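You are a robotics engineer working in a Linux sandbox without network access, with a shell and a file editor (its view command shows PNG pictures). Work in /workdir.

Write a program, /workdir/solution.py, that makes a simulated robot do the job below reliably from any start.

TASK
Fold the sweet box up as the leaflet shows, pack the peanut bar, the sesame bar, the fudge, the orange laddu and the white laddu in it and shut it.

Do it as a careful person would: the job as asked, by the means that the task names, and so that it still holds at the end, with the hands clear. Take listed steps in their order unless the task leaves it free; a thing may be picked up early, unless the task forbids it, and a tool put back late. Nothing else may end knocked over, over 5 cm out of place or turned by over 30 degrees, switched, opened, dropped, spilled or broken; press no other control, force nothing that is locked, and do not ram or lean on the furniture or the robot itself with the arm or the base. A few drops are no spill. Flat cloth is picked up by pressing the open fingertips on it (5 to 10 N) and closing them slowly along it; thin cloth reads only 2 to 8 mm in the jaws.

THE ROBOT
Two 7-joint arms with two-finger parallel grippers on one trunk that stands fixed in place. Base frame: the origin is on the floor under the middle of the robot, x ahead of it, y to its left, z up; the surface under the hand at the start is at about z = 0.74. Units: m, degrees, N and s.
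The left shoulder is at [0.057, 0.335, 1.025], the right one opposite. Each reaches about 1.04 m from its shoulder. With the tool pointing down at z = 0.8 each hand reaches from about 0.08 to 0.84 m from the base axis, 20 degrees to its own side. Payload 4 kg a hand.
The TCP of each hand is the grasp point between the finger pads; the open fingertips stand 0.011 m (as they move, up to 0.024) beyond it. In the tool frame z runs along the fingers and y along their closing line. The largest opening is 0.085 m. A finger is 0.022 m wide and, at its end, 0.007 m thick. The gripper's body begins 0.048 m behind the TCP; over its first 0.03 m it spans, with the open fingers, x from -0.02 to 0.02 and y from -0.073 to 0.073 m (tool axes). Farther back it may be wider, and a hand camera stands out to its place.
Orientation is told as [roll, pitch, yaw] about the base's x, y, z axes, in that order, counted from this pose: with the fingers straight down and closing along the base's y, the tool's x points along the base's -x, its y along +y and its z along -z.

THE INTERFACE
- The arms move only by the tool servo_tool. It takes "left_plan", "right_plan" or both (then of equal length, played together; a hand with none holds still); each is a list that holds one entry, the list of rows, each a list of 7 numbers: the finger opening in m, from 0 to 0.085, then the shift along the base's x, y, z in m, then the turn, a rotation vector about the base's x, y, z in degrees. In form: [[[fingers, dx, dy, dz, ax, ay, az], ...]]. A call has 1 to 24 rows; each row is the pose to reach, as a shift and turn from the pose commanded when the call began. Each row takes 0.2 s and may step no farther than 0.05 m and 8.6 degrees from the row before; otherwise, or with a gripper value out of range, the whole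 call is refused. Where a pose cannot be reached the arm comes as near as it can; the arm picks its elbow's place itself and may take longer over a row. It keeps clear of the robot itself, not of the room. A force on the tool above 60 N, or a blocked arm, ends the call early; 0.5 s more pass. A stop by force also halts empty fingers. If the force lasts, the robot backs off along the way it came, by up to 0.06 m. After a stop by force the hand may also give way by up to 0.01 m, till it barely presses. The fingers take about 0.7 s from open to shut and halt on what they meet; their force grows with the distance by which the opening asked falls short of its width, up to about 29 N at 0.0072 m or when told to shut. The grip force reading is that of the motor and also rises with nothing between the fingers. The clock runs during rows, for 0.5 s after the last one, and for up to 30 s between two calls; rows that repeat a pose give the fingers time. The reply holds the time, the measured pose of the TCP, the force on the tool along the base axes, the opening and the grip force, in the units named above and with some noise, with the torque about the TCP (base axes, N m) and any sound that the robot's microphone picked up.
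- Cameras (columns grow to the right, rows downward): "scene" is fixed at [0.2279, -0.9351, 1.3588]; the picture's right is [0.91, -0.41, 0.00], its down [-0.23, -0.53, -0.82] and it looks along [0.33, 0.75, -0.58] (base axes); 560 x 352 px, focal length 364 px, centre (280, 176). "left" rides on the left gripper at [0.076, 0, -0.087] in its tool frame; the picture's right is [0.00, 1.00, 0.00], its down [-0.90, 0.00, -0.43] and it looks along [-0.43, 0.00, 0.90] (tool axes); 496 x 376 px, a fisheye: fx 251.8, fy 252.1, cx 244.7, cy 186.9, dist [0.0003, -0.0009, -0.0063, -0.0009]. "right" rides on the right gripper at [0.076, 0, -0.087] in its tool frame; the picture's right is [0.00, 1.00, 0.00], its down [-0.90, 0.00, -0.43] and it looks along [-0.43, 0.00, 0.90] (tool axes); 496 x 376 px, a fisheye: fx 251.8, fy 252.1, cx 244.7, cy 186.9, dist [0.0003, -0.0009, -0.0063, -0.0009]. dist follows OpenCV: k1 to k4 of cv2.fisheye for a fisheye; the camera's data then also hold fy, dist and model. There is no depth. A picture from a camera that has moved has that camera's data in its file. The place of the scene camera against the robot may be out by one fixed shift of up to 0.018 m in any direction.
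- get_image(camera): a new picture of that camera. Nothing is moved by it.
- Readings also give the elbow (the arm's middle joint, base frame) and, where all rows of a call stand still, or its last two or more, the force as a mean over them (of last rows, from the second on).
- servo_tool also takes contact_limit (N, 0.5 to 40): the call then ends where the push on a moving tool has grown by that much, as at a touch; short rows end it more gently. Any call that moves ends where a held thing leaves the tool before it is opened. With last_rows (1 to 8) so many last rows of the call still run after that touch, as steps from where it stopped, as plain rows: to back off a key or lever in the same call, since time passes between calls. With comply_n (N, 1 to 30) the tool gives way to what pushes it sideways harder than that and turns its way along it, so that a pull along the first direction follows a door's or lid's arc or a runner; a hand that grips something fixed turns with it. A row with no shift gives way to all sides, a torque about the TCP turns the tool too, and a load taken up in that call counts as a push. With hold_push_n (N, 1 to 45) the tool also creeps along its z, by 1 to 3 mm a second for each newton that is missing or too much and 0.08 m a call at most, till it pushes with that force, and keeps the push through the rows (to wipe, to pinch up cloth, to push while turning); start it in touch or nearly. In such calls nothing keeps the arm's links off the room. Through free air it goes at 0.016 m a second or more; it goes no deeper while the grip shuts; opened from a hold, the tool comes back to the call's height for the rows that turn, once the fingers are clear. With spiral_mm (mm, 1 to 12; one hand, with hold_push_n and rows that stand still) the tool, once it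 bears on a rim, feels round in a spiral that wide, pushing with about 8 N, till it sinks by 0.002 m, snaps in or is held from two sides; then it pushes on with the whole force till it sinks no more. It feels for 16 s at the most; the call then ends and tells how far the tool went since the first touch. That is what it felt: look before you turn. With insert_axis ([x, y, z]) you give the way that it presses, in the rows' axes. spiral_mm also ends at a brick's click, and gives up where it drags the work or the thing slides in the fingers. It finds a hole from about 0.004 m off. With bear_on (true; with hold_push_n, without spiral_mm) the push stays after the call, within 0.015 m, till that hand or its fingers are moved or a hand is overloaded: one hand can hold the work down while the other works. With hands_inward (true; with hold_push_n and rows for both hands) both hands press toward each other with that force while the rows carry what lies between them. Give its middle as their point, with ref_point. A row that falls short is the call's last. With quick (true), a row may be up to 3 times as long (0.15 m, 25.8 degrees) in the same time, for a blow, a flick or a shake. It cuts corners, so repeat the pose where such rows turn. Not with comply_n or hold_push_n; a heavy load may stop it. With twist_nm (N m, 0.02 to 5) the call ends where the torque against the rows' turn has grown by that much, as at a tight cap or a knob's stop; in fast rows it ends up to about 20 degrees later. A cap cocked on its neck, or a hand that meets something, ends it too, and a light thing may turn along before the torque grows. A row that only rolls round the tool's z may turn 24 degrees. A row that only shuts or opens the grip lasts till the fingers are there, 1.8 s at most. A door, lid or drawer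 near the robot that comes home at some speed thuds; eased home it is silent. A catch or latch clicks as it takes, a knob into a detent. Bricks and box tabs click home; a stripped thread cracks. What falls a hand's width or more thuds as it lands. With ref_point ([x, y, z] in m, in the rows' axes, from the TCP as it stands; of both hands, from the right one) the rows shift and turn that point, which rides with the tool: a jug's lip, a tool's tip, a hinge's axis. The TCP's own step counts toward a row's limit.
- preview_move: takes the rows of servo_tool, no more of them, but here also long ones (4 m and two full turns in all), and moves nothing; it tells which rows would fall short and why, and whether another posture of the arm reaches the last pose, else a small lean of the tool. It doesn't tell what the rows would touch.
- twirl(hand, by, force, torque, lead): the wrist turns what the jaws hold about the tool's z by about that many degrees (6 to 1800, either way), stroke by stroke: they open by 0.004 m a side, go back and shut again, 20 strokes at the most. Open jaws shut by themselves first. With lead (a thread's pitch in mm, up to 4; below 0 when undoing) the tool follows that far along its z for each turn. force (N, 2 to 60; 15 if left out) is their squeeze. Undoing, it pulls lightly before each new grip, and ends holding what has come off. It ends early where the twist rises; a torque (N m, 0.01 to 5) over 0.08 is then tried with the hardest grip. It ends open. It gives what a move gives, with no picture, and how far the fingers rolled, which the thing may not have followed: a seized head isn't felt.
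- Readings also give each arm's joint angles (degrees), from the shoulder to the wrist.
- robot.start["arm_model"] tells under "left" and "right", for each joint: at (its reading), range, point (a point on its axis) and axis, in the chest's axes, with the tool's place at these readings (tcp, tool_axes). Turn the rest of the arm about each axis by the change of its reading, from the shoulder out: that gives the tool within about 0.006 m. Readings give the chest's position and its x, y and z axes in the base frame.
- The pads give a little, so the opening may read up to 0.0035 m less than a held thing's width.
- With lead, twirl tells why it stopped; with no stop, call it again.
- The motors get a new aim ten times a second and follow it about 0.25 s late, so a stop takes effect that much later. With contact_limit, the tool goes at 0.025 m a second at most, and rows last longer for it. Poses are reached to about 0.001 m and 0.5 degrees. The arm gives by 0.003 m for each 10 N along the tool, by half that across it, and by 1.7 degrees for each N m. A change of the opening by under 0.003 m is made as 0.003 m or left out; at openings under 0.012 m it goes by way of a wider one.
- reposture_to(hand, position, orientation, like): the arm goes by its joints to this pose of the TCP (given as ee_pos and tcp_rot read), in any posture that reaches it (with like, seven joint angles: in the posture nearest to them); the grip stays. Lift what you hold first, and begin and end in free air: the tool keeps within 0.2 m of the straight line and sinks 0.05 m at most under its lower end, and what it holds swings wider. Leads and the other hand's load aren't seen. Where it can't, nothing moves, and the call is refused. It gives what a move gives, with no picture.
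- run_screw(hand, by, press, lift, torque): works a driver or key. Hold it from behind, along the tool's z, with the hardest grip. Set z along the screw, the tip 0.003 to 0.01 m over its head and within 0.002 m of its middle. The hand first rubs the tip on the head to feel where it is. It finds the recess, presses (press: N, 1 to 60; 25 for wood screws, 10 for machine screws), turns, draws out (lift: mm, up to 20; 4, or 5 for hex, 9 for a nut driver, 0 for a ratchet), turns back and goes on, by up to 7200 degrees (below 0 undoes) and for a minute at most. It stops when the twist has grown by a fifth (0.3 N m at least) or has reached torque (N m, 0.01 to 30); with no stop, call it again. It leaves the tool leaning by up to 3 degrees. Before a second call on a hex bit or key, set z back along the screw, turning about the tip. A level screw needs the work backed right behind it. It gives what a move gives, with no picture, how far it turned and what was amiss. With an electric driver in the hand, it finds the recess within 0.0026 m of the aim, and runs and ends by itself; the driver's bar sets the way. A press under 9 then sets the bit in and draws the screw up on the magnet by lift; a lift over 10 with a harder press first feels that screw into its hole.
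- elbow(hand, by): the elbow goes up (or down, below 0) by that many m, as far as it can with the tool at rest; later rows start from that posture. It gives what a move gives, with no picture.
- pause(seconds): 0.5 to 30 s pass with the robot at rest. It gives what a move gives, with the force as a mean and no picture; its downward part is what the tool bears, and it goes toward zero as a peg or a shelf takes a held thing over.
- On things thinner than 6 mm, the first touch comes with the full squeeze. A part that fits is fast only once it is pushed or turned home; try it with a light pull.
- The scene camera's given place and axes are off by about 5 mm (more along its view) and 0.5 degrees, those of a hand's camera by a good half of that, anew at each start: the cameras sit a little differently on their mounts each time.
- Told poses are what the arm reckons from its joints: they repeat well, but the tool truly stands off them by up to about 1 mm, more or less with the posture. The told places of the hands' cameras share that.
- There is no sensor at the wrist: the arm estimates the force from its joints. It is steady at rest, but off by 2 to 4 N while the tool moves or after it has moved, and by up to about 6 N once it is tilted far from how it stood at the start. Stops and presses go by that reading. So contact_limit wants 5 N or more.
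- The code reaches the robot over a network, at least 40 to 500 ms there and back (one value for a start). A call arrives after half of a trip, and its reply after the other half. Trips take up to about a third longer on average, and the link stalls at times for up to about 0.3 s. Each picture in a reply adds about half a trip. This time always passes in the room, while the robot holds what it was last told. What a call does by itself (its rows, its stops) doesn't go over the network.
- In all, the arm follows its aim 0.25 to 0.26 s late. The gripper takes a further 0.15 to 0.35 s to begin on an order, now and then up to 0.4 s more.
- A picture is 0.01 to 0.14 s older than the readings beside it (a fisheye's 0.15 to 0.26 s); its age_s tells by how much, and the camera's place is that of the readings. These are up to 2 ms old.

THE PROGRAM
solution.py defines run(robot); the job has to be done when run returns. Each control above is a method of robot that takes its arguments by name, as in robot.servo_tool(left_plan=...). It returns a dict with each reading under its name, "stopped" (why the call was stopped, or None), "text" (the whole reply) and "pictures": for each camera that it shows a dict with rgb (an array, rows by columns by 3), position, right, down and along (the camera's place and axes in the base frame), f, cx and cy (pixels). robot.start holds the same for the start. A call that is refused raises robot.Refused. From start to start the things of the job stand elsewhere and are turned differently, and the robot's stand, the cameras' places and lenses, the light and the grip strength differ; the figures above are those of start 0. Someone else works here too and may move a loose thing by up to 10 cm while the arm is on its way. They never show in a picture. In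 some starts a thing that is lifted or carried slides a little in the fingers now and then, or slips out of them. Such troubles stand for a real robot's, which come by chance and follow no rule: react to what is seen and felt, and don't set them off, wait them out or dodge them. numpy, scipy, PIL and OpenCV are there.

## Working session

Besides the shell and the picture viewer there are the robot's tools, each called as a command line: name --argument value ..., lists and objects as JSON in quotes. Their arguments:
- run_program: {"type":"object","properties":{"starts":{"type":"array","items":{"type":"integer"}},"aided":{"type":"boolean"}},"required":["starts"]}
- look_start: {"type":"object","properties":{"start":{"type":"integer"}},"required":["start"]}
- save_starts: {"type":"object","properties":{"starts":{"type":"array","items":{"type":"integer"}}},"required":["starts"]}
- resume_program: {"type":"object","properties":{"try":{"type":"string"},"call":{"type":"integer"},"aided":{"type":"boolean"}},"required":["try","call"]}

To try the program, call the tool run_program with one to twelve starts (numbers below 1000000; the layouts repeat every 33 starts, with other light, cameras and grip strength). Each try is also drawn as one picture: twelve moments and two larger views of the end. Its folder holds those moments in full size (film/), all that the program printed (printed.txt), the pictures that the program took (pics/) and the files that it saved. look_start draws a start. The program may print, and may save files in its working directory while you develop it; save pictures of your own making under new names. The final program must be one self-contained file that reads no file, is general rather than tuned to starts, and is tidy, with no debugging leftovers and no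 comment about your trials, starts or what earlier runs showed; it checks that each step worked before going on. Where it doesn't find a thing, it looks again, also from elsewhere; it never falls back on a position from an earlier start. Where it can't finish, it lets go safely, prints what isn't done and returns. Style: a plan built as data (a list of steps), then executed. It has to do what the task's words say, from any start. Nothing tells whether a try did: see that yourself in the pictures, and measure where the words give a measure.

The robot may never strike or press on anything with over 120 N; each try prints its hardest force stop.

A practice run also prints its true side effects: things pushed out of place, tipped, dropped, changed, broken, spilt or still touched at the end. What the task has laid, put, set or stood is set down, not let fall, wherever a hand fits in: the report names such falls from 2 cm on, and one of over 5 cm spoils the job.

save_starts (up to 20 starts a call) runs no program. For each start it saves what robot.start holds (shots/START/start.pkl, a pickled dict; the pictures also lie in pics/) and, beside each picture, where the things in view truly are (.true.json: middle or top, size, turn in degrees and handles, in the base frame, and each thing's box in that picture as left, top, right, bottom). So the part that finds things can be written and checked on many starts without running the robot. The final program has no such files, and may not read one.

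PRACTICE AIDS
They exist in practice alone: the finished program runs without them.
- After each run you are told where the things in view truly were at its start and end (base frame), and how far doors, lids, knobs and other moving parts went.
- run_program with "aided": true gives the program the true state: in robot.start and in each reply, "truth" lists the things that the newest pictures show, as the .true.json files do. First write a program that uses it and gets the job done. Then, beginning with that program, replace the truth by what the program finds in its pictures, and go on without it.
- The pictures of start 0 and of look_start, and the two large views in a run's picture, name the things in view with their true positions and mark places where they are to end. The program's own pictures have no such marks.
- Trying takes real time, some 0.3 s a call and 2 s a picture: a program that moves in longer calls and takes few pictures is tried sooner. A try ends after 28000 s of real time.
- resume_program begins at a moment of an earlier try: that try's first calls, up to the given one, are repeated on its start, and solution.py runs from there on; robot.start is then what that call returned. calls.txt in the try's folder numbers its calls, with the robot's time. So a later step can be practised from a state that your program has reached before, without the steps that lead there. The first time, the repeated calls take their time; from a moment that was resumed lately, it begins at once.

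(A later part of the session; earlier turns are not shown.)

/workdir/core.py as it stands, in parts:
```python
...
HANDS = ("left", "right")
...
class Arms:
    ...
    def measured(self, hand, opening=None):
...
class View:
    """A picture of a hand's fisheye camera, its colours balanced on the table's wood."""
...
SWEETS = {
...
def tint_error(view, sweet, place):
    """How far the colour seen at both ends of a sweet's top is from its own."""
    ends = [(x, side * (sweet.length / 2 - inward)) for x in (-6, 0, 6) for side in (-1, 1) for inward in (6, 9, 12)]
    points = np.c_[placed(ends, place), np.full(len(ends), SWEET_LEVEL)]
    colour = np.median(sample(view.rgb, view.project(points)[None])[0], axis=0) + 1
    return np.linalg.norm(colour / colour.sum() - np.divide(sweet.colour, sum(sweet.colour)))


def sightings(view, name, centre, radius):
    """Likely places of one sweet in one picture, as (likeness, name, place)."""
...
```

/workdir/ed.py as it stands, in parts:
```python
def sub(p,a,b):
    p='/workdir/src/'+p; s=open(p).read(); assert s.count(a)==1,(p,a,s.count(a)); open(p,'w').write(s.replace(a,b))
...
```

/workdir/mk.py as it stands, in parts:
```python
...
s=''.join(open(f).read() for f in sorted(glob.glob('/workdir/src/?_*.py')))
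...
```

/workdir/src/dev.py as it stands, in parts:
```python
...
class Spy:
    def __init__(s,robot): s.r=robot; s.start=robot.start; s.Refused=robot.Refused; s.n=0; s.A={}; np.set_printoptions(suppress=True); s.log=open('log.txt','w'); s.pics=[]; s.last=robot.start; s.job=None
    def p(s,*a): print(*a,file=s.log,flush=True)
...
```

```bash
cd /workdir && cat src/c_sweets.py; cat mk.py lg pv.py ed.py; ls; ls runs | tail -12
```

```text
# -------------------------------------------------------------- the sweets

# A sweet's place is (x, y, yaw); its width lies along the yaw. `slot` is its place in the box.
Sweet = namedtuple("Sweet", "shape width length height colour slot")
SWEETS = {
    "peanut bar": Sweet("bar", 40, 90, 20, (220, 151, 99), (30, -36, 0)),
    "sesame bar": Sweet("bar", 40, 90, 20, (245, 212, 167), (-30, -36, 0)),
    "fudge": Sweet("square", 44, 44, 22, (170, 198, 105), (0, 48, 0)),
    "orange laddu": Sweet("ball", 41, 41, 33, (243, 157, 58), (-54, 43, 90)),
    "white laddu": Sweet("ball", 41, 41, 33, (242, 218, 200), (54, 43, 90)),
}
SYMMETRY = {"bar": 180, "square": 90, "ball": 15}
LABEL, LETTERING, STRIPE, CUP = (225, 220, 215), (185, 175, 168), (200, 75, 70), (60, 30, 25)
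SWEET_LEVEL, BLUR = 20.0, 2.2
LEAST_LIKENESS, TINT_SPREAD = 0.76, 0.06

# The jaws are asked for so much less than a sweet's width, in turn, until they bear on it. Fudge dents easily.
SQUEEZES = {"bar": (1.2, 1.3, 1.4, 1.6, 2.0), "square": (1.0, 1.0, 1.1, 1.2, 1.3), "ball": (1.4, 1.6, 1.9, 2.3, 2.8)}

Grasp = namedtuple("Grasp", "pick put goal")


def rectangle(width, length):
    return np.array([(1, 1), (-1, 1), (-1, -1), (1, -1)]) * (width / 2, length / 2)


def circle(radius):
    return radius * heading(np.arange(0, 360, 15)).T


def placed(outline, place):
    return turned(outline, place[2]) + place[:2]


def footprint(name, place):
    sweet = SWEETS[name]
    outline = circle(sweet.width / 2) if sweet.shape == "ball" else rectangle(sweet.width, sweet.length)
    return placed(outline, place)


def top_points(name, place):
    """Points all over the sweet's top."""
    rim = footprint(name, place)
    rim = np.concatenate([np.linspace(a, b, int(np.linalg.norm(b - a) / 5) + 1, endpoint=False)
                          for a, b in zip(rim, np.roll(rim, -1, 0))])
    points = np.concatenate([place[:2] + (rim - place[:2]) * share for share in (1, 0.75, 0.5, 0.25)])
    return np.c_[points, np.full(len(points), SWEETS[name].height)]


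def layers(sweet):
    """The sweet as a stack of flat shapes: height, outline and colour."""
    colour = np.array(sweet.colour, float)
    if sweet.shape == "ball":
        cup = [(z, circle(15 + z / 3), CUP) for z in sweep(0, 16, 2)]
        return cup + [(18 + 15 * sin(a), circle(19 * cos(a)), colour * (0.75 + 0.25 * sin(a)))
                      for a in sweep(0, 80, 10)]
    parts = [(rectangle(sweet.width, sweet.length), colour)]
    if sweet.shape == "bar":
        parts.append((rectangle(sweet.width, 38), np.array(LABEL)))
    stack = [(z, outline, 0.75 * tint) for z in sweep(0, sweet.height, 2) for outline, tint in parts]
    if sweet.shape == "bar":
        parts += [(rectangle(sweet.width, 4) + (0, y), STRIPE) for y in (-17, 17)]
        parts.append((rectangle(33, 15), LETTERING))
    else:
        parts.append((circle(14), 0.75 * colour + 0.25 * np.array(LABEL)))
    return stack + [(sweet.height, outline, tint) for outline, tint in parts]


def likeness(top_view, cell, sweet, yaw, eye, ground):
    """How well each spot of a view from above matches the sweet as it looks from `eye`."""
    half = int((np.hypot(sweet.width, sweet.length) / 2 + 16) / cell)
    paint = np.full((2 * half + 1, 2 * half + 1, 4), (*ground, 0), np.uint8)
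    for z, outline, colour in layers(sweet):
        seen = eye[:2] + (turned(outline, yaw) - eye[:2]) * (eye[2] - SWEET_LEVEL) / (eye[2] - z)
        corners = np.int32(16 * (seen[:, ::-1] / cell + half))
        cv2.fillConvexPoly(paint, corners, (*map(float, colour), 1), shift=4)
    mask = cv2.dilate(paint[..., 3], disc(round(7 / cell))).astype(np.float32)
    mask /= mask.sum()
    pattern = cv2.GaussianBlur(paint[..., :3].astype(np.float32), (0, 0), BLUR / cell)
    pattern -= np.einsum("ij,ijk->k", mask, pattern)
    power = np.einsum("ij,ijk->", mask, pattern ** 2)
    shared = sum(cv2.filter2D(top_view[..., k], -1, pattern[..., k] * mask) for k in range(3))
    variance = cv2.filter2D((top_view ** 2).sum(2), -1, mask) - (cv2.filter2D(top_view, -1, mask) ** 2).sum(2)
    return shared / np.sqrt(power * np.maximum(variance, 0.35 * power))


def best_matches(view, sweet, centre, radius, cell, yaws, eye, count=1):
    """The places within `radius` of `centre` that look most like the sweet, with their likeness."""
    steps = np.arange(-radius - 66, radius + 66 + cell, cell)
    xs, ys = centre[0] + steps, centre[1] + steps
    pixels = view.project(grid(xs, ys, SWEET_LEVEL))
    top_view = cv2.GaussianBlur(sample(view.rgb, pixels), (0, 0), BLUR / cell)
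    bare = max((sample(layer, pixels) > 0.5 for layer in (view.wood, view.card)), key=np.sum)
    ground = np.median(np.vstack([top_view[bare], WOOD]), axis=0).clip(0, 255)
    scores = np.array([likeness(top_view, cell, sweet, yaw, eye, ground) for yaw in yaws])
    inside = np.abs(steps) <= radius
    best, matches = scores.max(0) * np.outer(inside, inside), []
    for _ in range(count):
        row, column = np.unravel_index(np.argmax(best), best.shape)
        yaw = yaws[np.argmax(scores[:, row, column])]
        matches.append((best[row, column], np.array([xs[row], ys[column], yaw])))
        best[np.hypot(xs[:, None] - xs[row], ys - ys[column]) < 30] = 0
    return matches


def tint_error(view, sweet, place):
    """How far the colour seen at both ends of a sweet's top is from its own."""
    ends = [(x, side * (sweet.length / 2 - inward)) for x in (-6, 0, 6) for side in (-1, 1) for inward in (6, 9, 12)]
    points = np.c_[placed(ends, place), np.full(len(ends), SWEET_LEVEL)]
    colour = np.median(sample(view.rgb, view.project(points)[None])[0], axis=0) + 1
    return np.linalg.norm(colour / colour.sum() - np.divide(sweet.colour, sum(sweet.colour)))


def sightings(view, name, centre, radius):
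    """Likely places of one sweet in one picture, as (likeness, name, place)."""
    sweet = SWEETS[name]
    ball = sweet.shape == "ball"
    yaws = [0] if ball else np.arange(0, SYMMETRY[sweet.shape], 12)
    found = []
    for rough, place in best_matches(view, sweet, centre, radius, 3, yaws, np.array([0, 0, 1e4]), 3):
        if rough > 0.35:
            yaws = [0] if ball else place[2] + sweep(-12, 12, 2)
            score, place = best_matches(view, sweet, place, 14, 1, yaws, view.at - (*place[:2], 0))[0]
            found.append((score - 2 * max(tint_error(view, sweet, place) - TINT_SPREAD, 0), name, place))
    return found


def sort_out(found):
    """Gives each sweet its likeliest place that no likelier sweet has taken."""
    places = {}
    for score, name, place in sorted(found, key=lambda sighting: -sighting[0]):
        free = all(np.linalg.norm((place - other)[:2]) > 36 for other in places.values())
        if score > LEAST_LIKENESS and name not in places and free:
            places[name] = place
    return places


#!/usr/bin/env python3
# mk.py final | mk.py [stop=N] [att=N] [res=RUN:STEP] [hook=file]
import sys,glob,pickle,base64,zlib,py_compile
s=''.join(open(f).read() for f in sorted(glob.glob('/workdir/src/?_*.py')))
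open('/workdir/core.py','w').write(s)
if sys.argv[1:]!=['final']:
    o=dict(a.split('=') for a in sys.argv[1:]); st=''
    if 'res' in o:
        r,i=o['res'].split(':'); d=glob.glob(f'/workdir/runs/{r}')[0]; b=pickle.load(open(d+'/states.pkl','rb'))[int(i)]
        st=base64.b64encode(zlib.compress(b)).decode(); print('resume',d.split('/')[-1],'call',pickle.loads(b)['n'])
    s+=open('/workdir/src/dev.py').read()+f"STOP={o.get('stop',99)}\nSTATE={st!r}\n"+(f"ATTEMPTS={o['att']}\n" if 'att' in o else '')+(open(o['hook']).read() if 'hook' in o else '')
open('/workdir/solution.py','w').write(s); py_compile.compile('/workdir/solution.py',doraise=True)
#!/usr/bin/env python3
# lg N [from-step [to-step]] : logs of last N runs; quiet lines dropped unless -v ; -q only steps/troubles
import sys,glob,re,os
a=[x for x in sys.argv[1:] if x[0]!='-']; v='-v' in sys.argv; q='-q' in sys.argv
R=sorted(glob.glob('/workdir/runs/*')); ds=(R[-int(a[0]):] if int(a[0])<=12 else glob.glob('/workdir/runs/%03d_*'%int(a[0]))) if a[0].isdigit() else glob.glob('/workdir/runs/'+a[0])
lo=int(a[1]) if len(a)>1 else 0; hi=int(a[2]) if len(a)>2 else 99
os.system('date +%d/%H:%M')
for d in ds:
    print('##',d.split('/')[-1]); st=0
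    for l in open(d+'/log.txt'):
        l=l.rstrip()
        m=re.match(r'== (\d+)',l)
        if m: st=int(m[1])
        if not lo<=st<=hi and not l.startswith(('XX','!')): continue
        if q and not l.startswith(('XX','!','== DONE')): continue
        if q and 'click' in l: continue
        if not v and re.match(r'  \d+ ',l) and not re.search(r'\*| w\d|[( ]-?([5-9]|\d\d)[ )]',l[l.find(' t'):]): continue
        if not v and re.match(r'  \d+ hold',l) and '*' not in l: continue
        print((f'[{st}]' if q else '')+re.sub(r'-0\b(?!\.)','0',re.sub(r' t\d+ ',' ',l)).strip())
import pickle,cv2,numpy as np,sys,glob
# pv.py run n,n,n [scale cols [x0 y0 x1 y1]]
d=sorted(glob.glob('/workdir/runs/'+(sys.argv[1] if sys.argv[1]!='-' else '')+'*'))[-1]; P={p['n']:p for p in pickle.load(open(d+'/out.pkl','rb'))['pics']}
a=sys.argv[3:]; s=float(a[0]) if a else 1; c=int(a[1]) if a else 2; I=[]
for n in map(int,sys.argv[2].split(',')):
    im=P[n]['pic']['rgb']
    if P[n]['hand']=='scene': im=cv2.copyMakeBorder(im[:,32:528],12,12,0,0,0)
    if len(a)>2: x0,y0,x1,y1=map(int,a[2:]); im=im[y0:y1,x0:x1]
    im=cv2.resize(im,None,fx=s,fy=s,interpolation=cv2.INTER_AREA if s<1 else cv2.INTER_CUBIC); cv2.putText(im,f"{n}{P[n]['hand'][0]}",(2,13),0,.5,(255,0,0),1); I.append(im)
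I+=[I[0]*0]*(-len(I)%c); cv2.imwrite('/workdir/tmp/m.png',np.vstack([np.hstack(I[i:i+c]) for i in range(0,len(I),c)])[...,::-1])
def sub(p,a,b):
    p='/workdir/src/'+p; s=open(p).read(); assert s.count(a)==1,(p,a,s.count(a)); open(p,'w').write(s.replace(a,b))
def between(p,a,b,new):
    p='/workdir/src/'+p; s=open(p).read(); i=s.index(a); j=s.index(b,i) if b else len(s); open(p,'w').write(s[:i]+new+s[j:])
A,B,C,D,E,F='a_arms.py b_box.py c_sweets.py d_paths.py e_job.py f_pack.py'.split()
__pycache__
base.py
box.py
core.py
dry.py
e1.py
e2.py
e3.py
e_close.py
ed.py
h1.py
lay.py
lg
lib0.py
mk.py
mk.sh
pics
pv.py
runs
shots
show.py
solution.py
src
start0
t_fit.py
t_gr.py
t_scan.py
t_sw.py
t_sw2.py
t_vis.py
tmp
054_start1
054_start5
054_start7
055_start19
056_start19
057_start19
058_start0
058_start2
058_start25
058_start28
058_start5
058_start7
```

```bash
cd /workdir && ./lg 058_start0 0 7; ls runs/058_start0; sed -n 1,12p runs/058_start0/calls.txt | cut -c1-300
```

```text
03/09:56
## 058_start0
== 0 find the blank (call 0, t 0)
V11 1195 0.89 at [ 576.1 -260.3 11.8] err [ 0.1 0.4 -0.2]
V cal [-2.4, 2.7, 3.6, -0.2, -0.0, 0.2, 0.4, -0.2] [-1.6, 2.6, -0.6, 0.1, -0.2, -0.1, -0.7, 0.5]
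== 1 find the sweets (call 11, t 12)
S16 peanut 0.95 e[-1, 1] sesame 0.91 e[-1, 1] fudge 0.90 e[-2, 1] orange 0.96 e[0, 3] white 0.99 e[-2, 2]
S18 peanut 0.95 e[-1, 1] sesame 0.91 e[-1, 1] fudge 0.90 e[-2, 1] orange 0.96 e[0, 3] white 0.99 e[-2, 2]
== 2 clear the work place (call 18, t 22) edge 374.0 work [ 482.         -218.81148429    0.        ]
== 3 lay the blank straight (call 18, t 22)
V21 329 0.86 at [ 576.2 -260.4 11.8] err [ 0.2 0.2 -0.2]
23 lay_straight:14 L0,60,8 fl(-3 3 6) R0,-230,2 fr(-2 0 7)
24 lay_straight:21 L-76,124,8 fl(2 -2 8) R-147,-159,2 fr(5 -3 9)
V27 305 0.81 at [ 487.6 -224.2 0.9] err [ 0.2 0.4 -0. ]
== 4 fold the near side up (call 27, t 34)
V32 207 0.64 at [ 488.8 -224. 0.7] err [ 1.2 2. -0.1]
33 fold_up:10 fl(-1 -1 19) R-116,-32,-7 fr(1 -3 1)
34 fold_up:11 fl(0 0 19) R-75,-32,30 fr(-3 0 -2) *ns85
V36 136 0.66 at [ 492.9 -225.1 2.9] err [0.5 0.7 0.3] ns=85/85
37 fold_up:16 fl(2 -1 19) R-39,-33,25 w38.0 g7 fr(-9 -1 18) *ns144 *nfe-17 *nbe-17
38 fold_up:23 fl(2 -1 19) R-32,-33,14 w38.9 g9 fr(-9 -1 28) *ns162 *nfe-79 *nbe-79
39 fold_up:25 fl(1 0 20) R-88,-32,41 *ns85 *nfe-39 *nbe-39
40 fold_up:26 fl(1 -1 20) R-88,-32,86
V42 170 0.66 at [ 494.1 -224.2 3.1] err [ 0.7 1.8 -0.1] nfe=-44/-39 nbe=-36/-39
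== 5 fold the far side up (call 42, t 54)
V45 293 0.75 at [ 490.7 -221.6 3.5] err [-0.3 1.8 -0. ]
46 prise:15 L-93,-32,30 w2.9 g24
47 prise:19 L-98,-32,21 w2.9 g24 fl(-3 0 2) R114,-32,86 *ns88
49 prise:21 L-92,-32,28 w3.2 g24 fl(-9 2 2) R85,-33,9 fr(9 -2 3) *ns91 *fs53
50 prise:22 L-93,-32,30 w2.9 g24 R112,-32,74 *ns87 *fs23
V53 272 0.73 at [ 483.3 -220.9 0.2] err [0.1 1.9 0.2] fs=23/23
V59 215 0.73 at [ 484.2 -222.1 0.2] err [-0. 1.9 0.2]
60 fold_up:10 fl(-2 2 24) R106,-32,12
61 fold_up:11 fl(-4 2 24) R73,-33,31 w37.3 g1 fr(6 -2 -2) *fs88
V63 131 0.69 at [ 482.1 -223.5 -0.8] err [-0.1 0.9 -0. ] fs=88/88
64 fold_up:16 fl(-4 1 23) R40,-32,27 w37.6 g3 fr(3 -1 14) *fs140 *ffe-9 *fbe-9
65 fold_up:23 fl(-4 1 23) R39,-32,12 w39.6 g8 fr(11 -1 22) *fs161 *ffe-78 *fbe-78
66 fold_up:25 fl(-4 2 23) R83,-32,39 *fs83 *ffe-37 *fbe-37
67 fold_up:26 fl(-4 1 23) R83,-32,85
V69 262 0.83 at [ 481.8 -224. -1.3] err [ 0.6 0.8 -0.1] ffe=-37/-37 fbe=-37/-37
== 6 turn the near front ear in (call 69, t 89)
!J 71 left [  94.   81.  106.   97.   91. -106. -176.]
!! 71 left hand out of reach, approached as far as the arm can: row 12 (row 12: joint 7 at its end (1 is at the shoulder); short by 0.008 m and 0.0 degrees)
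XX 71 turn the near front ear in: a move was stopped: out of reach
!J 73 left [  93.   74.  111.   94.   97. -110. -175.]
!J 74 left [  91.   83.  122.   94.   91. -118. -175.]
!! 74 left hand out of reach, approached as far as the arm can: row 6 (row 6: joint 6, 7 at its end (1 is at the shoulder); short by 0.004 m and 2.0 degrees)
XX 74 turn the near front ear in: a move was stopped: out of reach
!J 76 left [  92.   74.  122.   89.   99. -118. -176.]
XX FAILED
calls.txt
film
film.png
log.txt
out.pkl
pics
printed.txt
solution.py
states.pkl
1 0.1 s get_image
2 0.2 s get_image
3 4.2 s servo_tool
4 4.3 s get_image
5 4.4 s get_image
6 8.1 s servo_tool
7 8.1 s get_image
8 8.2 s get_image
9 11.5 s servo_tool
10 11.5 s get_image
11 11.7 s get_image
12 15.7 s servo_tool
```

```bash
cd /workdir; cat dry.py
```

```text
import core,sys,pickle,numpy as np
from core import *
core.require=lambda *a:None
class R: start=pickle.load(open('shots/0/start.pkl','rb')); Refused=KeyError
W={}
def move(a,paths,step=42,carrying=False,**o):
    f=sys._getframe(1)
    while f.f_code.co_name in ('move','go','travel','over'): f=f.f_back
    k=(cur,f"{f.f_code.co_name}:{f.f_lineno-f.f_code.co_firstlineno}"); rows=a.rows(paths,step); T[0]+=len(rows)*.2+.9
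    w=W.setdefault(k,dict(gap=99,Lmin=999,Lmax=0,Rmin=999,Rmax=0,Lturn=0,Rturn=0))
    for r in rows:
        w['gap']=min(w['gap'],gap_between(**{**a.aim,**r}))
        for h,q in r.items():
            H=h[0].upper(); s=stretch(h,q); w[H+'min']=min(w[H+'min'],s); w[H+'max']=max(w[H+'max'],s); w[H+'turn']|=not wrist_turns(h,q)
    a.aim.update(rows[-1])
Arms.move=move
for x,y,ahead in ((482,-200,40),(482,-260,-10),(585,-200,40),(595,-215,-10)):
    j=Job(R); T=[0]; j.arms.measured=lambda h,o=None:j.arms.aim[h]; j.arms.force=lambda h:np.array([0,0,23.])
    def look(*h,unknown=None):
        for n in unknown or ():
            if n in EDGES and j.box.angle[n]==0: j.box.angle[n]=38 if 'front' in n else 15
            if 'ear' in n and j.box.angle[n]==0: j.box.angle[n]=-38
    j.look=look; j.box.place=np.array([x,y,0.]); j.work_place=j.box.place.copy(); j.table_edge=x-108; j.sweets={'fudge':np.array([x,ahead+22,0.])}; j.arms.clicks=2
    j.arms.aim={'left':j.box.to_table(pose(0,60,90,112,(-12,30))),'right':j.box.to_table(pose(0,-230,90,-225))}
    for i,s in list(enumerate(PLAN))[4:]:
        cur=i
        if 'pack' not in s.what and 'check' not in s.what: s.action(j,*s.arguments)
print('time',T)
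for k,w in W.items():
    bad={a:round(b) for a,b in w.items() if (a=='gap' and b<12) or ('min' in a and b<262) or ('max' in a and b>720) or ('turn' in a and b)}
    if bad: print(k,bad)
```

```bash
cd /workdir && python3 - <<'E'
from ed import *
sub('dev.py',"        f=sys._getframe(1)\n        while f.f_code.co_name in ('move','go','travel','over'): f=f.f_back\n","        f=sys._getframe(1)\n        while f.f_code.co_name in ('move','go','travel','over'): f=f.f_back\n        print(s.n,f.f_code.co_name,*[f\"{h[0]} {np.round(r[h+'_joint angles']).astype(int).tolist()} {np.round(j.arms.measured(h)[:6]).astype(int).tolist()}\" for h in HANDS if h+'_plan' in k],file=s.jl,flush=True)\n")
sub('dev.py',"s.pics=[];","s.jl=open('joints.txt','w'); s.pics=[];")
E
./mk.py stop=7 att=1
```

```text
(no output)
```

run_program --starts '[0]' --aided true

```text
start 0: the program ran to its end; ended at 110 s after 81 calls; force stops 0; side effects: wj box is still touched; picture: runs/059_start0/film.png
truly, at the start (base frame, m): sweet box middle [0.576, -0.261, 0.741], turned -168.0 degrees; peanut bar middle [0.748, 0.195, 0.75], turned -121.0 degrees; sweet box inside top [0.576, -0.262, 0.743], turned -168.0 degrees; sesame bar middle [0.549, 0.277, 0.75], turned 161.0 degrees; fudge middle [0.521, 0.137, 0.751], turned 123.0 degrees; orange laddu middle [0.523, 0.026, 0.756], turned -5.0 degrees; white laddu middle [0.687, 0.113, 0.756], turned 163.0 degrees; sweet box front wall middle [0.551, -0.141, 0.741], turned to -0.0 degrees (shut 90.0, open 0.0); sweet box right front ear middle [0.437, -0.165, 0.741], turned to -0.0 degrees (shut 90.0, open 0.0); sweet box wall top middle [0.545, -0.113, 0.741], turned to -0.0 degrees (shut 90.0, open 0.0); sweet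 box right side middle [0.461, -0.285, 0.741], turned to 0.0 degrees (shut 90.0, open 0.0); sweet box inner wall middle [0.539, -0.085, 0.741], turned to 0.0 degrees (shut 90.0, open 0.0); sweet box left front ear middle [0.666, -0.117, 0.741], turned to -0.0 degrees (shut 90.0, open 0.0); sweet box left side middle [0.691, -0.237, 0.741], turned to 0.0 degrees (shut 90.0, open 0.0); sweet box back wall middle [0.601, -0.38, 0.741], turned to -0.0 degrees (shut 90.0, open 0.0); sweet box right back ear middle [0.486, -0.404, 0.741], turned to 0.0 degrees (shut 90.0, open 0.0)
truly, at the end (base frame, m): sweet box middle [0.478, -0.233, 0.741], turned 179.0 degrees; sweet box inside top [0.478, -0.235, 0.743], turned 179.0 degrees; sesame bar middle [0.549, 0.277, 0.75], turned 161.0 degrees; fudge middle [0.521, 0.137, 0.751], turned 123.0 degrees; orange laddu middle [0.523, 0.026, 0.756], turned -5.0 degrees; sweet box back wall middle [0.475, -0.355, 0.741], turned to 0.0 degrees (shut 90.0, open 0.0); sweet box right front ear middle [0.412, -0.127, 0.771], turned to 67.0 degrees (shut 90.0, open 0.0); sweet box left side middle [0.573, -0.235, 0.767], turned to 83.3 degrees (shut 90.0, open 0.0); sweet box right side middle [0.383, -0.231, 0.767], turned to 80.6 degrees (shut 90.0, open 0.0); sweet box left back ear middle [0.587, -0.352, 0.765], turned to -37.1 degrees (shut 90.0, open 0.0); sweet box right back ear middle [0.362, -0.346, 0.764], turned to -38.6 degrees (shut 90.0, open 0.0); sweet box front wall middle [0.481, -0.111, 0.742], turned to 0.0 degrees (shut 90.0, open 0.0); sweet box wall top middle [0.482, -0.082, 0.742], turned to 0.0 degrees (shut 90.0, open 0.0); sweet box inner wall middle [0.483, -0.053, 0.742], turned to 0.0 degrees (shut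 90.0, open 0.0); sweet box lid middle [0.472, -0.472, 0.741], turned to -0.0 degrees (shut 90.0, open 0.0); sweet box left front ear middle [0.593, -0.119, 0.765], turned to -37.1 degrees (shut 90.0, open 0.0)
truly, parts that move: sweet box front wall turns from 90 (shut) to 0 (open) degrees: -0 at the start, -0 to 0.1 on the way, 0 at the end; sweet box right front ear turns from 90 (shut) to 0 (open) degrees: -0 at the start, -78.9 to 132.3 on the way, 67 at the end; sweet box wall top turns from 90 (shut) to 0 (open) degrees: -0 at the start, -0 to -0 on the way, 0 at the end; sweet box right side turns from 90 (shut) to 0 (open) degrees: 0 at the start, 0 to 161.7 on the way, 80.6 at the end; sweet box inner wall turns from 90 (shut) to 0 (open) degrees: 0 at the start, 0 to 0 on the way, 0 at the end; sweet box left front ear turns from 90 (shut) to 0 (open) degrees: -0 at the start, -77.8 to 0.1 on the way, -37.1 at the end; sweet box left side turns from 90 (shut) to 0 (open) degrees: 0 at the start, 0 to 161.1 on the way, 83.3 at the end; sweet box back wall turns from 90 (shut) to 0 (open) degrees: -0 at the start, -0 to -0 on the way, 0 at the end
```

```bash
cd /workdir && grep ' l \[' runs/059_start0/joints.txt | sed 's/ r \[.*//; s/, /,/g'
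```

```text
3 calibrate l [25,69,-62,51,56,83,112] [529,-120,90,0,0,0]
6 calibrate l [30,60,-54,37,45,95,30] [529,-120,210,90,0,0]
9 calibrate l [31,62,-36,52,33,74,-60] [529,-120,80,180,0,0]
12 survey l [-8,17,-39,113,38,37,-55] [512,190,219,180,-25,0]
15 find_sweets l [-8,17,-39,112,38,37,-55] [512,190,219,180,-25,0]
17 find_sweets l [-5,40,-37,78,42,51,-42] [702,189,219,180,-25,0]
19 lay_straight l [22,56,-43,80,58,30,-29] [564,-202,90,124,-18,27]
22 lay_straight l [24,61,-36,82,66,22,-37] [564,-202,18,124,-18,27]
23 lay_straight l [25,61,-34,82,67,20,-39] [564,-201,9,124,-18,27]
24 lay_straight l [25,54,-28,99,74,5,-40] [477,-166,9,110,-12,31]
25 lay_straight l [15,51,-48,96,61,24,-25] [481,-168,90,112,-12,30]
28 hold l [8,71,-61,86,61,29,9] [487,-189,18,92,-1,35]
29 hold l [8,72,-59,87,62,27,8] [488,-189,9,91,-1,35]
30 hold l [8,71,-59,88,63,25,8] [488,-189,9,91,-2,36]
31 hold l [8,72,-59,88,63,25,8] [488,-189,9,91,-2,36]
44 prise l [26,58,-54,87,64,31,-13] [399,-271,90,91,-6,32]
47 prise l [27,62,-49,88,69,24,-17] [399,-268,30,92,-5,32]
48 prise l [40,55,-38,103,111,23,-66] [328,-264,21,86,-12,33]
50 prise l [31,58,-46,96,75,20,-27] [333,-263,29,89,-2,32]
51 prise l [32,57,-44,97,77,19,-32] [332,-263,31,89,-3,32]
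52 prise l [24,58,-57,89,65,32,-11] [388,-263,90,89,-4,32]
55 hold l [7,72,-62,87,63,30,9] [482,-186,18,90,0,35]
56 hold l [7,73,-61,88,64,28,9] [482,-187,9,90,0,36]
57 hold l [7,72,-61,88,65,27,8] [482,-187,9,90,-1,36]
70 hold l [11,46,-52,100,38,38,-45] [395,-88,91,148,0,19]
71 hold l [30,44,-41,91,31,47,-78] [349,-130,90,178,0,10]
77 turn_ear l [33,49,-36,95,34,38,-81] [348,-128,27,178,0,10]
78 turn_ear l [30,56,-37,78,33,48,-71] [426,-157,27,178,0,10]
79 turn_ear l [23,46,-41,88,30,50,-70] [410,-101,91,178,0,10]
```

```bash
cd /workdir && ./lg 058_start7 2 3 | cut -c1-150 | head -50; ./lg 058_start7 9 9 | cut -c1-150 | head -32; ./lg 058_start5 9 9 | cut -c1-150|grep -v '^!\|^XX'
```

```text
03/10:00
## 058_start7
== 2 clear the work place (call 18, t 28) edge 422.0 work [ 530. -200.    0.]
S20 fudge 0.91 e[-1, 1]
A22 0.70 [-3.  0.]
24 close_on:3 L-164,230,7 w42.4 g3 fl(2 -2 3)
A26 0.52 [ 2. -1.]
A29 0.85 [-2.  0.]
== 3 lay the blank straight (call 29, t 52)
V32 335 0.85 at [ 616.1 -251.1 -10.1] err [-0.9 0.9 0. ]
34 lay_straight:14 L1,59,8 fl(0 3 5) R1,-230,3 fr(-5 0 9)
35 lay_straight:21 L-115,97,8 fl(4 -1 2) R-50,-187,2 fr(2 -4 9)
V38 342 0.88 at [ 567.2 -210.4 -6.9] err [-0.7 0.9 0.2]
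40 lay_straight:14 L0,60,8 fl(-1 2 6) R0,-230,2 fr(-3 -1 8)
41 lay_straight:21 L-50,66,8 fl(4 -1 3) R-6,-222,2 fr(-1 -4 9)
V44 353 0.86 at [ 553.8 -203.1 -4.9] err [-0.9 0.9 0.2]
46 lay_straight:14 L0,59,8 fl(-3 2 6) R0,-230,3 fr(-4 -1 8)
47 lay_straight:21 L-32,60,8 fl(4 0 3) R0,-228,2 fr(-1 -4 11)
V50 352 0.85 at [ 549.1 -201.6 -4. ] err [-0.9 0.8 0.2]
52 lay_straight:14 L0,60,8 fl(-3 2 6) R1,-230,3 fr(-2 -1 8)
53 lay_straight:21 L-26,60,8 fl(6 1 3) R1,-229,3 fr(-1 -2 9)
V56 349 0.84 at [ 545.6 -201. -3.3] err [-0.7 0.6 0. ]
58 lay_straight:14 L0,60,8 fl(-2 4 6) R1,-230,2 fr(-3 -3 9)
59 lay_straight:21 L-21,59,8 fl(4 1 3) R1,-230,2 fr(-3 -2 9)
V62 350 0.84 at [ 543.4 -200.8 -2.9] err [-0.7 0.6 0. ]
64 lay_straight:14 L0,59,8 fl(0 3 4) R1,-230,2 fr(-4 0 9)
65 lay_straight:21 L-19,59,8 fl(5 0 4) R1,-230,2 fr(-5 -1 10)
XX 65 lay the blank straight: the blank doesn't slide into place
V70 486 0.91 at [ 541. -201.6 -2.5] err [-0.1 0.6 -0. ]
V73 335 0.80 at [ 540.1 -201.8 -2.4] err [-1. 0.4 0.1]
!G 81 gap 7
XX 162 roll the inner wall in: the inner wall didn't reach its slots
!! 177 stopped in row 2 (left hand): the held thing left the tool; the commanded pose is now the measured one
XX 181 roll the inner wall in: the inner wall didn't reach its slots
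XX FAILED
03/10:00
## 058_start7
XX 65 lay the blank straight: the blank doesn't slide into place
!G 81 gap 7
== 9 roll the inner wall in (call 148, t 247)
150 hold:6 L1,244,89 fl(0 3 -2) R0,-60,12 *fbe-31
V155 143 0.65 at [ 531.2 -199.1 0.2] err [0.4 0.9 0.2] fs=81/81 fbe=-38/-30
156 roll_in:7 L0,135,97 fr(-2 -1 25) *fw89 *wt5 *iw4 *ns78 *nfe89 *ffe89
157 roll_in:8 L0,85,65 w61.2 g2 fl(1 -1 5) fr(-2 -1 25) *wt31 *iw36 *nfe96 *ffe94
158 roll_in:9 L3,87,35 w32.8 g17 fl(0 5 16) fr(-1 -1 25) *iw55
159 roll_in:10 L3,88,25 w34.9 g14 fl(3 3 14) fr(-1 -1 25) *wt26 *iw76 *nfe92
160 roll_in:12 L3,90,25 w35.1 g14 fl(3 1 12) fr(-2 -1 25) *ns81 *nfe89 *ffe89
161 roll_in:12 L3,90,25 w35.1 g14 fl(4 0 8) fr(-2 -1 25)
162 roll_in:12 L2,91,24 w35.1 g13 fl(6 0 4) fr(-2 -1 25)
XX 162 roll the inner wall in: the inner wall didn't reach its slots
164 let_go:5 L2,91,96 w60.3 g1 R-1,-72,72 *fw51 *wt14 *iw44 *nfe80 *ffe80
V167 410 0.79 at [ 530.1 -228.1 0.1] err [0.2 0.2 0.1] fw=66/51 nfe=78/80 ffe=78/80 fbe=-30
V173 140 0.66 at [ 530.6 -227. 0. ] err [0.4 1.2 0. ] fw=66/50
174 roll_in:7 L0,134,97 fr(-2 0 26)
175 roll_in:8 L0,89,61 fl(1 1 4) fr(-2 0 26) *wt20 *iw58
176 roll_in:9 L0,81,35 w24.4 g23 fl(0 -5 15) fr(-2 0 26) *fw85 *wt54 *iw86 *ns89 *nfe89 *fs89 *ffe89
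177 roll_in:10 L0,77,36 fl(-1 -1 6) fr(-4 0 2) *wt51 *iw82
!! 177 stopped in row 2 (left hand): the held thing left the tool; the commanded pose is now the measured one
178 roll_in:10 L1,79,24 w34.0 g16 fl(4 -15 13) R0,-60,3 fr(-2 0 29) *iw96
179 roll_in:12 L0,80,25 w34.0 g16 fl(4 -16 12) fr(-2 1 29)
180 roll_in:12 L0,82,25 w34.0 g16 fl(3 -15 11) fr(-2 1 29)
181 roll_in:12 L-1,84,26 w34.0 g16 fl(2 -13 9) fr(-2 2 29) *wt48 *iw100
XX 181 roll the inner wall in: the inner wall didn't reach its slots
183 let_go:5 L-1,87,91 R-1,-72,71 *fw51 *wt27 *iw57 *ns84 *nfe83 *ffe83
XX FAILED
03/10:00
## 058_start5
== 9 roll the inner wall in (call 115, t 177)
117 hold:6 L0,243,90 R0,-60,13 *fbe-27
V122 119 0.65 at [ 530.2 -266.9 -0.3] err [ 0.6 -0.5 -0. ] ffe=67/72 fbe=-38/-27
123 roll_in:7 L1,134,97 fr(-1 0 26) *fw89 *wt5 *iw4 *ns75 *nfe89 *ffe89
124 roll_in:8 L1,85,66 w60.8 g2 fl(-2 0 7) fr(-1 0 26) *fw92 *wt54 *iw14 *ns80 *nfe105 *fs81 *ffe103
125 roll_in:9 L2,87,51 w21.6 g15 fl(-8 10 34) fr(0 0 24) *wt72 *iw36 *ns88 *nfe97 *fs87 *ffe96
126 roll_in:10 L1,89,15 w20.0 g28 fl(-3 -3 0) fr(-1 0 26) *fw89 *wt86 *iw79 *nfe90 *ffe90
127 roll_in:12 L1,94,16 w9.1 g34 fl(0 -4 3) fr(-1 0 26) *wt71 *iw109
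128 roll_in:17 L1,94,16 w9.1 g34 fl(-6 2 20) fr(-1 0 25)
129 roll_in:18 fl(-6 3 20) R-66,85,74
130 roll_in:21 fl(-6 3 20) R-66,83,52 fr(-2 -3 14) *wt74 *iw106
131 roll_in:21 fl(-5 3 20) R-66,83,52 fr(-4 -4 24)
132 roll_in:21 fl(-5 3 18) R-65,83,52 fr(-6 -5 34) *wt81 *iw99
133 roll_in:22 fl(-5 2 19) R-40,-61,110
V136 231 0.66 at [ 530.5 -265.4 -0.6] err [ 0.1 0.2 -0.3] fw=89/90 ns=89/89 nfe=89/90 fs=88/89 ffe=89/90
```

```bash
cd /workdir && ./lg 058_start25 14 14 -v | cut -c1-150 | sed -n '1,32p'; ./lg 058_start2 1 1 | cut -c1-150|head -8; python3 pv.py 058_start2 18,22 1 2
```

```text
03/10:01
## 058_start25
!J 3 right [-26.  54. -33.  67.  29.  66. 173.]
!! 116 heard: click, click
== 14 crease the far wing (call 162, t 244)
163 prise:13 L-90,-258,79 R100,-257,86
V165 220 0.86 at [570.8 -98.8 1.4] err [ 0.9 -0.7 0.1]
166 prise:15 L-88,-258,20 w2.9 g26 *nwi85
167 prise:19 L-92,-258,11 w2.9 g27 fl(-1 3 1) R100,-257,86 *nwi82
168 prise:20 fl(-4 4 1) R82,-258,12 w85.0 g1
169 prise:21 L-94,-259,14 w3.2 g26 fl(-15 3 0) R75,-259,12 w85.0 g2 fr(12 0 3) *nwi92 *fwi34
170 prise:22 L-89,-258,20 w2.9 g26 R98,-258,73 *nwi86 *fwi14
171 prise:24 L-89,-258,80 R97,-258,73 fr(-3 0 0)
V173 208 0.85 at [586.2 -97.8 0.3] err [ 0.9 -0.7 0.3] fwi=17/14
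174 hold:6 L10,-180,18 R98,-259,73
175 hold:7 L12,-182,9 fl(-5 7 18)
176 hold:15 L12,-182,9 fl(0 1 17)
177 hold:15 L12,-182,9 fl(-2 3 21)
V179 246 0.88 at [587.4 -99.6 0.5] err [ 0.8 -0.3 0.2]
180 fold_up:10 fl(-2 4 22) R96,-258,11
181 fold_up:11 fl(-6 5 24) R68,-258,21 w36.4 g2 *fwi81
V183 180 0.72 at [589.5 -98.5 -1.8] err [ 1.3 0.1 -0.1] fwi=82/81
184 fold_up:16 fl(-6 3 23) R38,-257,12 fr(1 0 6) *fwi159
185 fold_up:23 fl(-6 3 23) R38,-257,5 w36.8 g2 fr(1 0 9) *fwi172
186 fold_up:25 fl(-6 4 23) R76,-258,31 *fwi89
187 fold_up:26 R78,-258,78
!! 187 stopped in row 3 (left hand): the force on the tool passed its limit at 60 N (the readings are from after the stop); the commanded pose is now 
XX 187 crease the far wing: a move was stopped: stopped in row 3 (left hand): the force on the tool passed its limit at 60 N (the readings are from af
189 let_go:5 L-11,-145,63 R85,-258,147
190 find_box:6 L-72,128,168 R-62,-171,168
V192 345 0.90 at [ 560.5 -103.7 8. ] err [-0.2 -0.4 -0. ] fwi=88
!! 242 stopped in row 2 (left hand): the held thing left the tool; the commanded pose is now the measured one
03/10:01
## 058_start2
!! reposture [-28.1, 34.3, -65.4, 84.8, 31.2, 81.0, 141.9] None
== 1 find the sweets (call 12, t 31)
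S17 peanut 0.92 e[0, 0] sesame 0.91 e[0, 1] fudge 0.95 e[0, 1] white 0.97 e[-1, 2]
S19 peanut 0.92 e[0, 0] sesame 0.91 e[0, 1] fudge 0.95 e[0, 1] white 0.97 e[-1, 2]
S21 peanut 0.92 e[0, 0] sesame 0.91 e[0, 1] fudge 0.95 e[0, 1] white 0.97 e[-1, 2]
S23 white 0.97 e[-1, 2] peanut 0.94 e[0, 0] sesame 0.94 e[0, 1] fudge 0.96 e[0, 1]Traceback (most recent call last):
  File "/workdir/pv.py", line 6, in <module>
    im=P[n]['pic']['rgb']
       ~^^^
KeyError: 18
```

View /workdir/tmp/m.png

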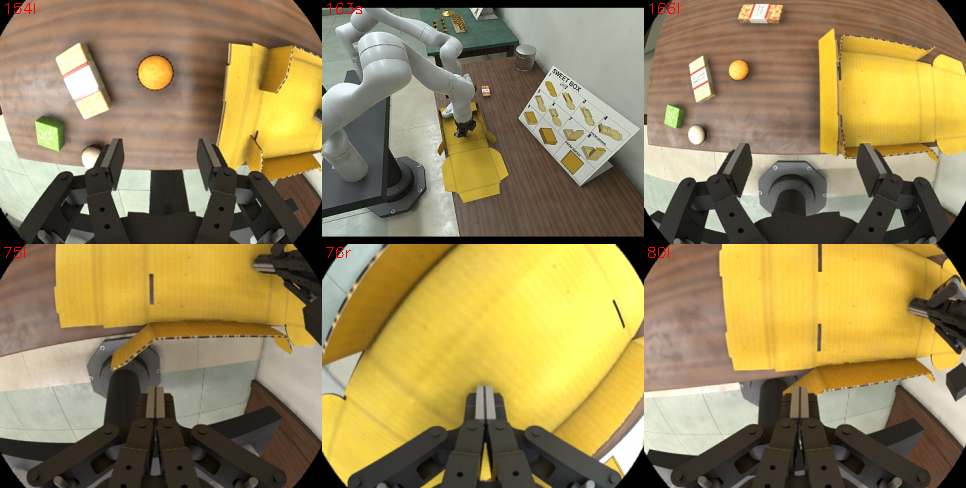

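```bash
cd /workdir && sed -n 179,190p runs/058_start25/calls.txt | tr '\n' ';'; python3 pv.py 058_start2 17,21 1 2; cat > /tmp/t.py <<'E'
import sys; sys.path.insert(0,'/workdir')
from core import *
import pickle
O=pickle.load(open('/workdir/runs/058_start2/out.pkl','rb'))
for p in O['pics']:
    if p['n'] in (17,19,21,27,29):
        v=View('left',p['pic'],O['gain']['left'],O['errors']['left'])
        print(p['n'],[(round(s,2),q.round()) for s,_,q in sightings(v,'orange laddu',(600,20),270)],[(round(s,2),q.round()) for s,_,q in sightings(v,'orange laddu',(493,-27),10)], tint_error(v,SWEETS['orange laddu'],np.array([493,-27,0.])))
E
python3 /tmp/t.py
```

```text
179 267.4 s get_image;180 268.9 s servo_tool;181 271.3 s servo_tool;182 271.4 s get_image;183 271.5 s get_image;184 274.6 s servo_tool;185 275.6 s servo_tool;186 278.1 s servo_tool;187 279.4 s servo_tool;188 279.5 s get_image;189 281.7 s servo_tool;190 285.9 s servo_tool;17 [(np.float64(0.5), array([468, 105,   0])), (np.float32(0.58), array([497, -22,   0])), (np.float64(0.46), array([702, 285,   0]))] [] 0.041268222434111
19 [(np.float32(0.77), array([483, -37,   0])), (np.float64(0.38), array([704, 287,   0])), (np.float32(0.27), array([ 726, -104,    0]))] [(np.float32(0.77), array([483, -38,   0]))] 0.1756607323034849
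21 [(np.float32(0.44), array([496, -23,   0])), (np.float64(0.42), array([469, 103,   0])), (np.float64(0.49), array([702, 283,   0]))] [(np.float32(0.43), array([496, -23,   0]))] 0.041787983946152185
27 [(np.float64(0.48), array([503, -27,   0])), (np.float64(0.45), array([473, 106,   0])), (np.float64(0.45), array([703, 280,   0]))] [] 0.05417291273298511
29 [(np.float64(0.47), array([468, 104,   0])), (np.float32(0.4), array([489, -12,   0])), (np.float64(0.5), array([701, 285,   0]))] [] 0.024126610119427083
```

View /workdir/tmp/m.png

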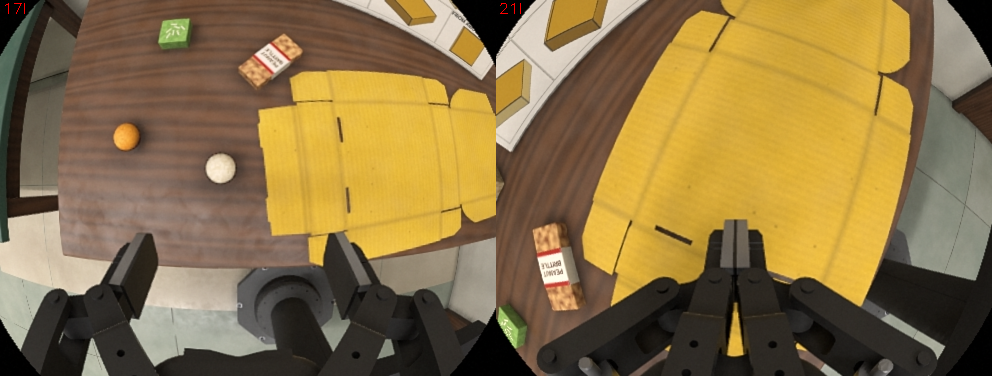

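```bash
cd /workdir && sed -i "s|^d=sorted(glob.glob('/workdir/runs/'+(sys.argv\[1\] if sys.argv\[1\]!='-' else '')+'\*'))\[-1\]|d=(glob.glob('/workdir/runs/'+sys.argv[1]) or sorted(glob.glob('/workdir/runs/'+(sys.argv[1] if sys.argv[1]!='-' else '')+'*')))[-1]|" pv.py && python3 pv.py 058_start2 17,21,29 1.2 3 170 90 450 300
```

```text
(no output)
```

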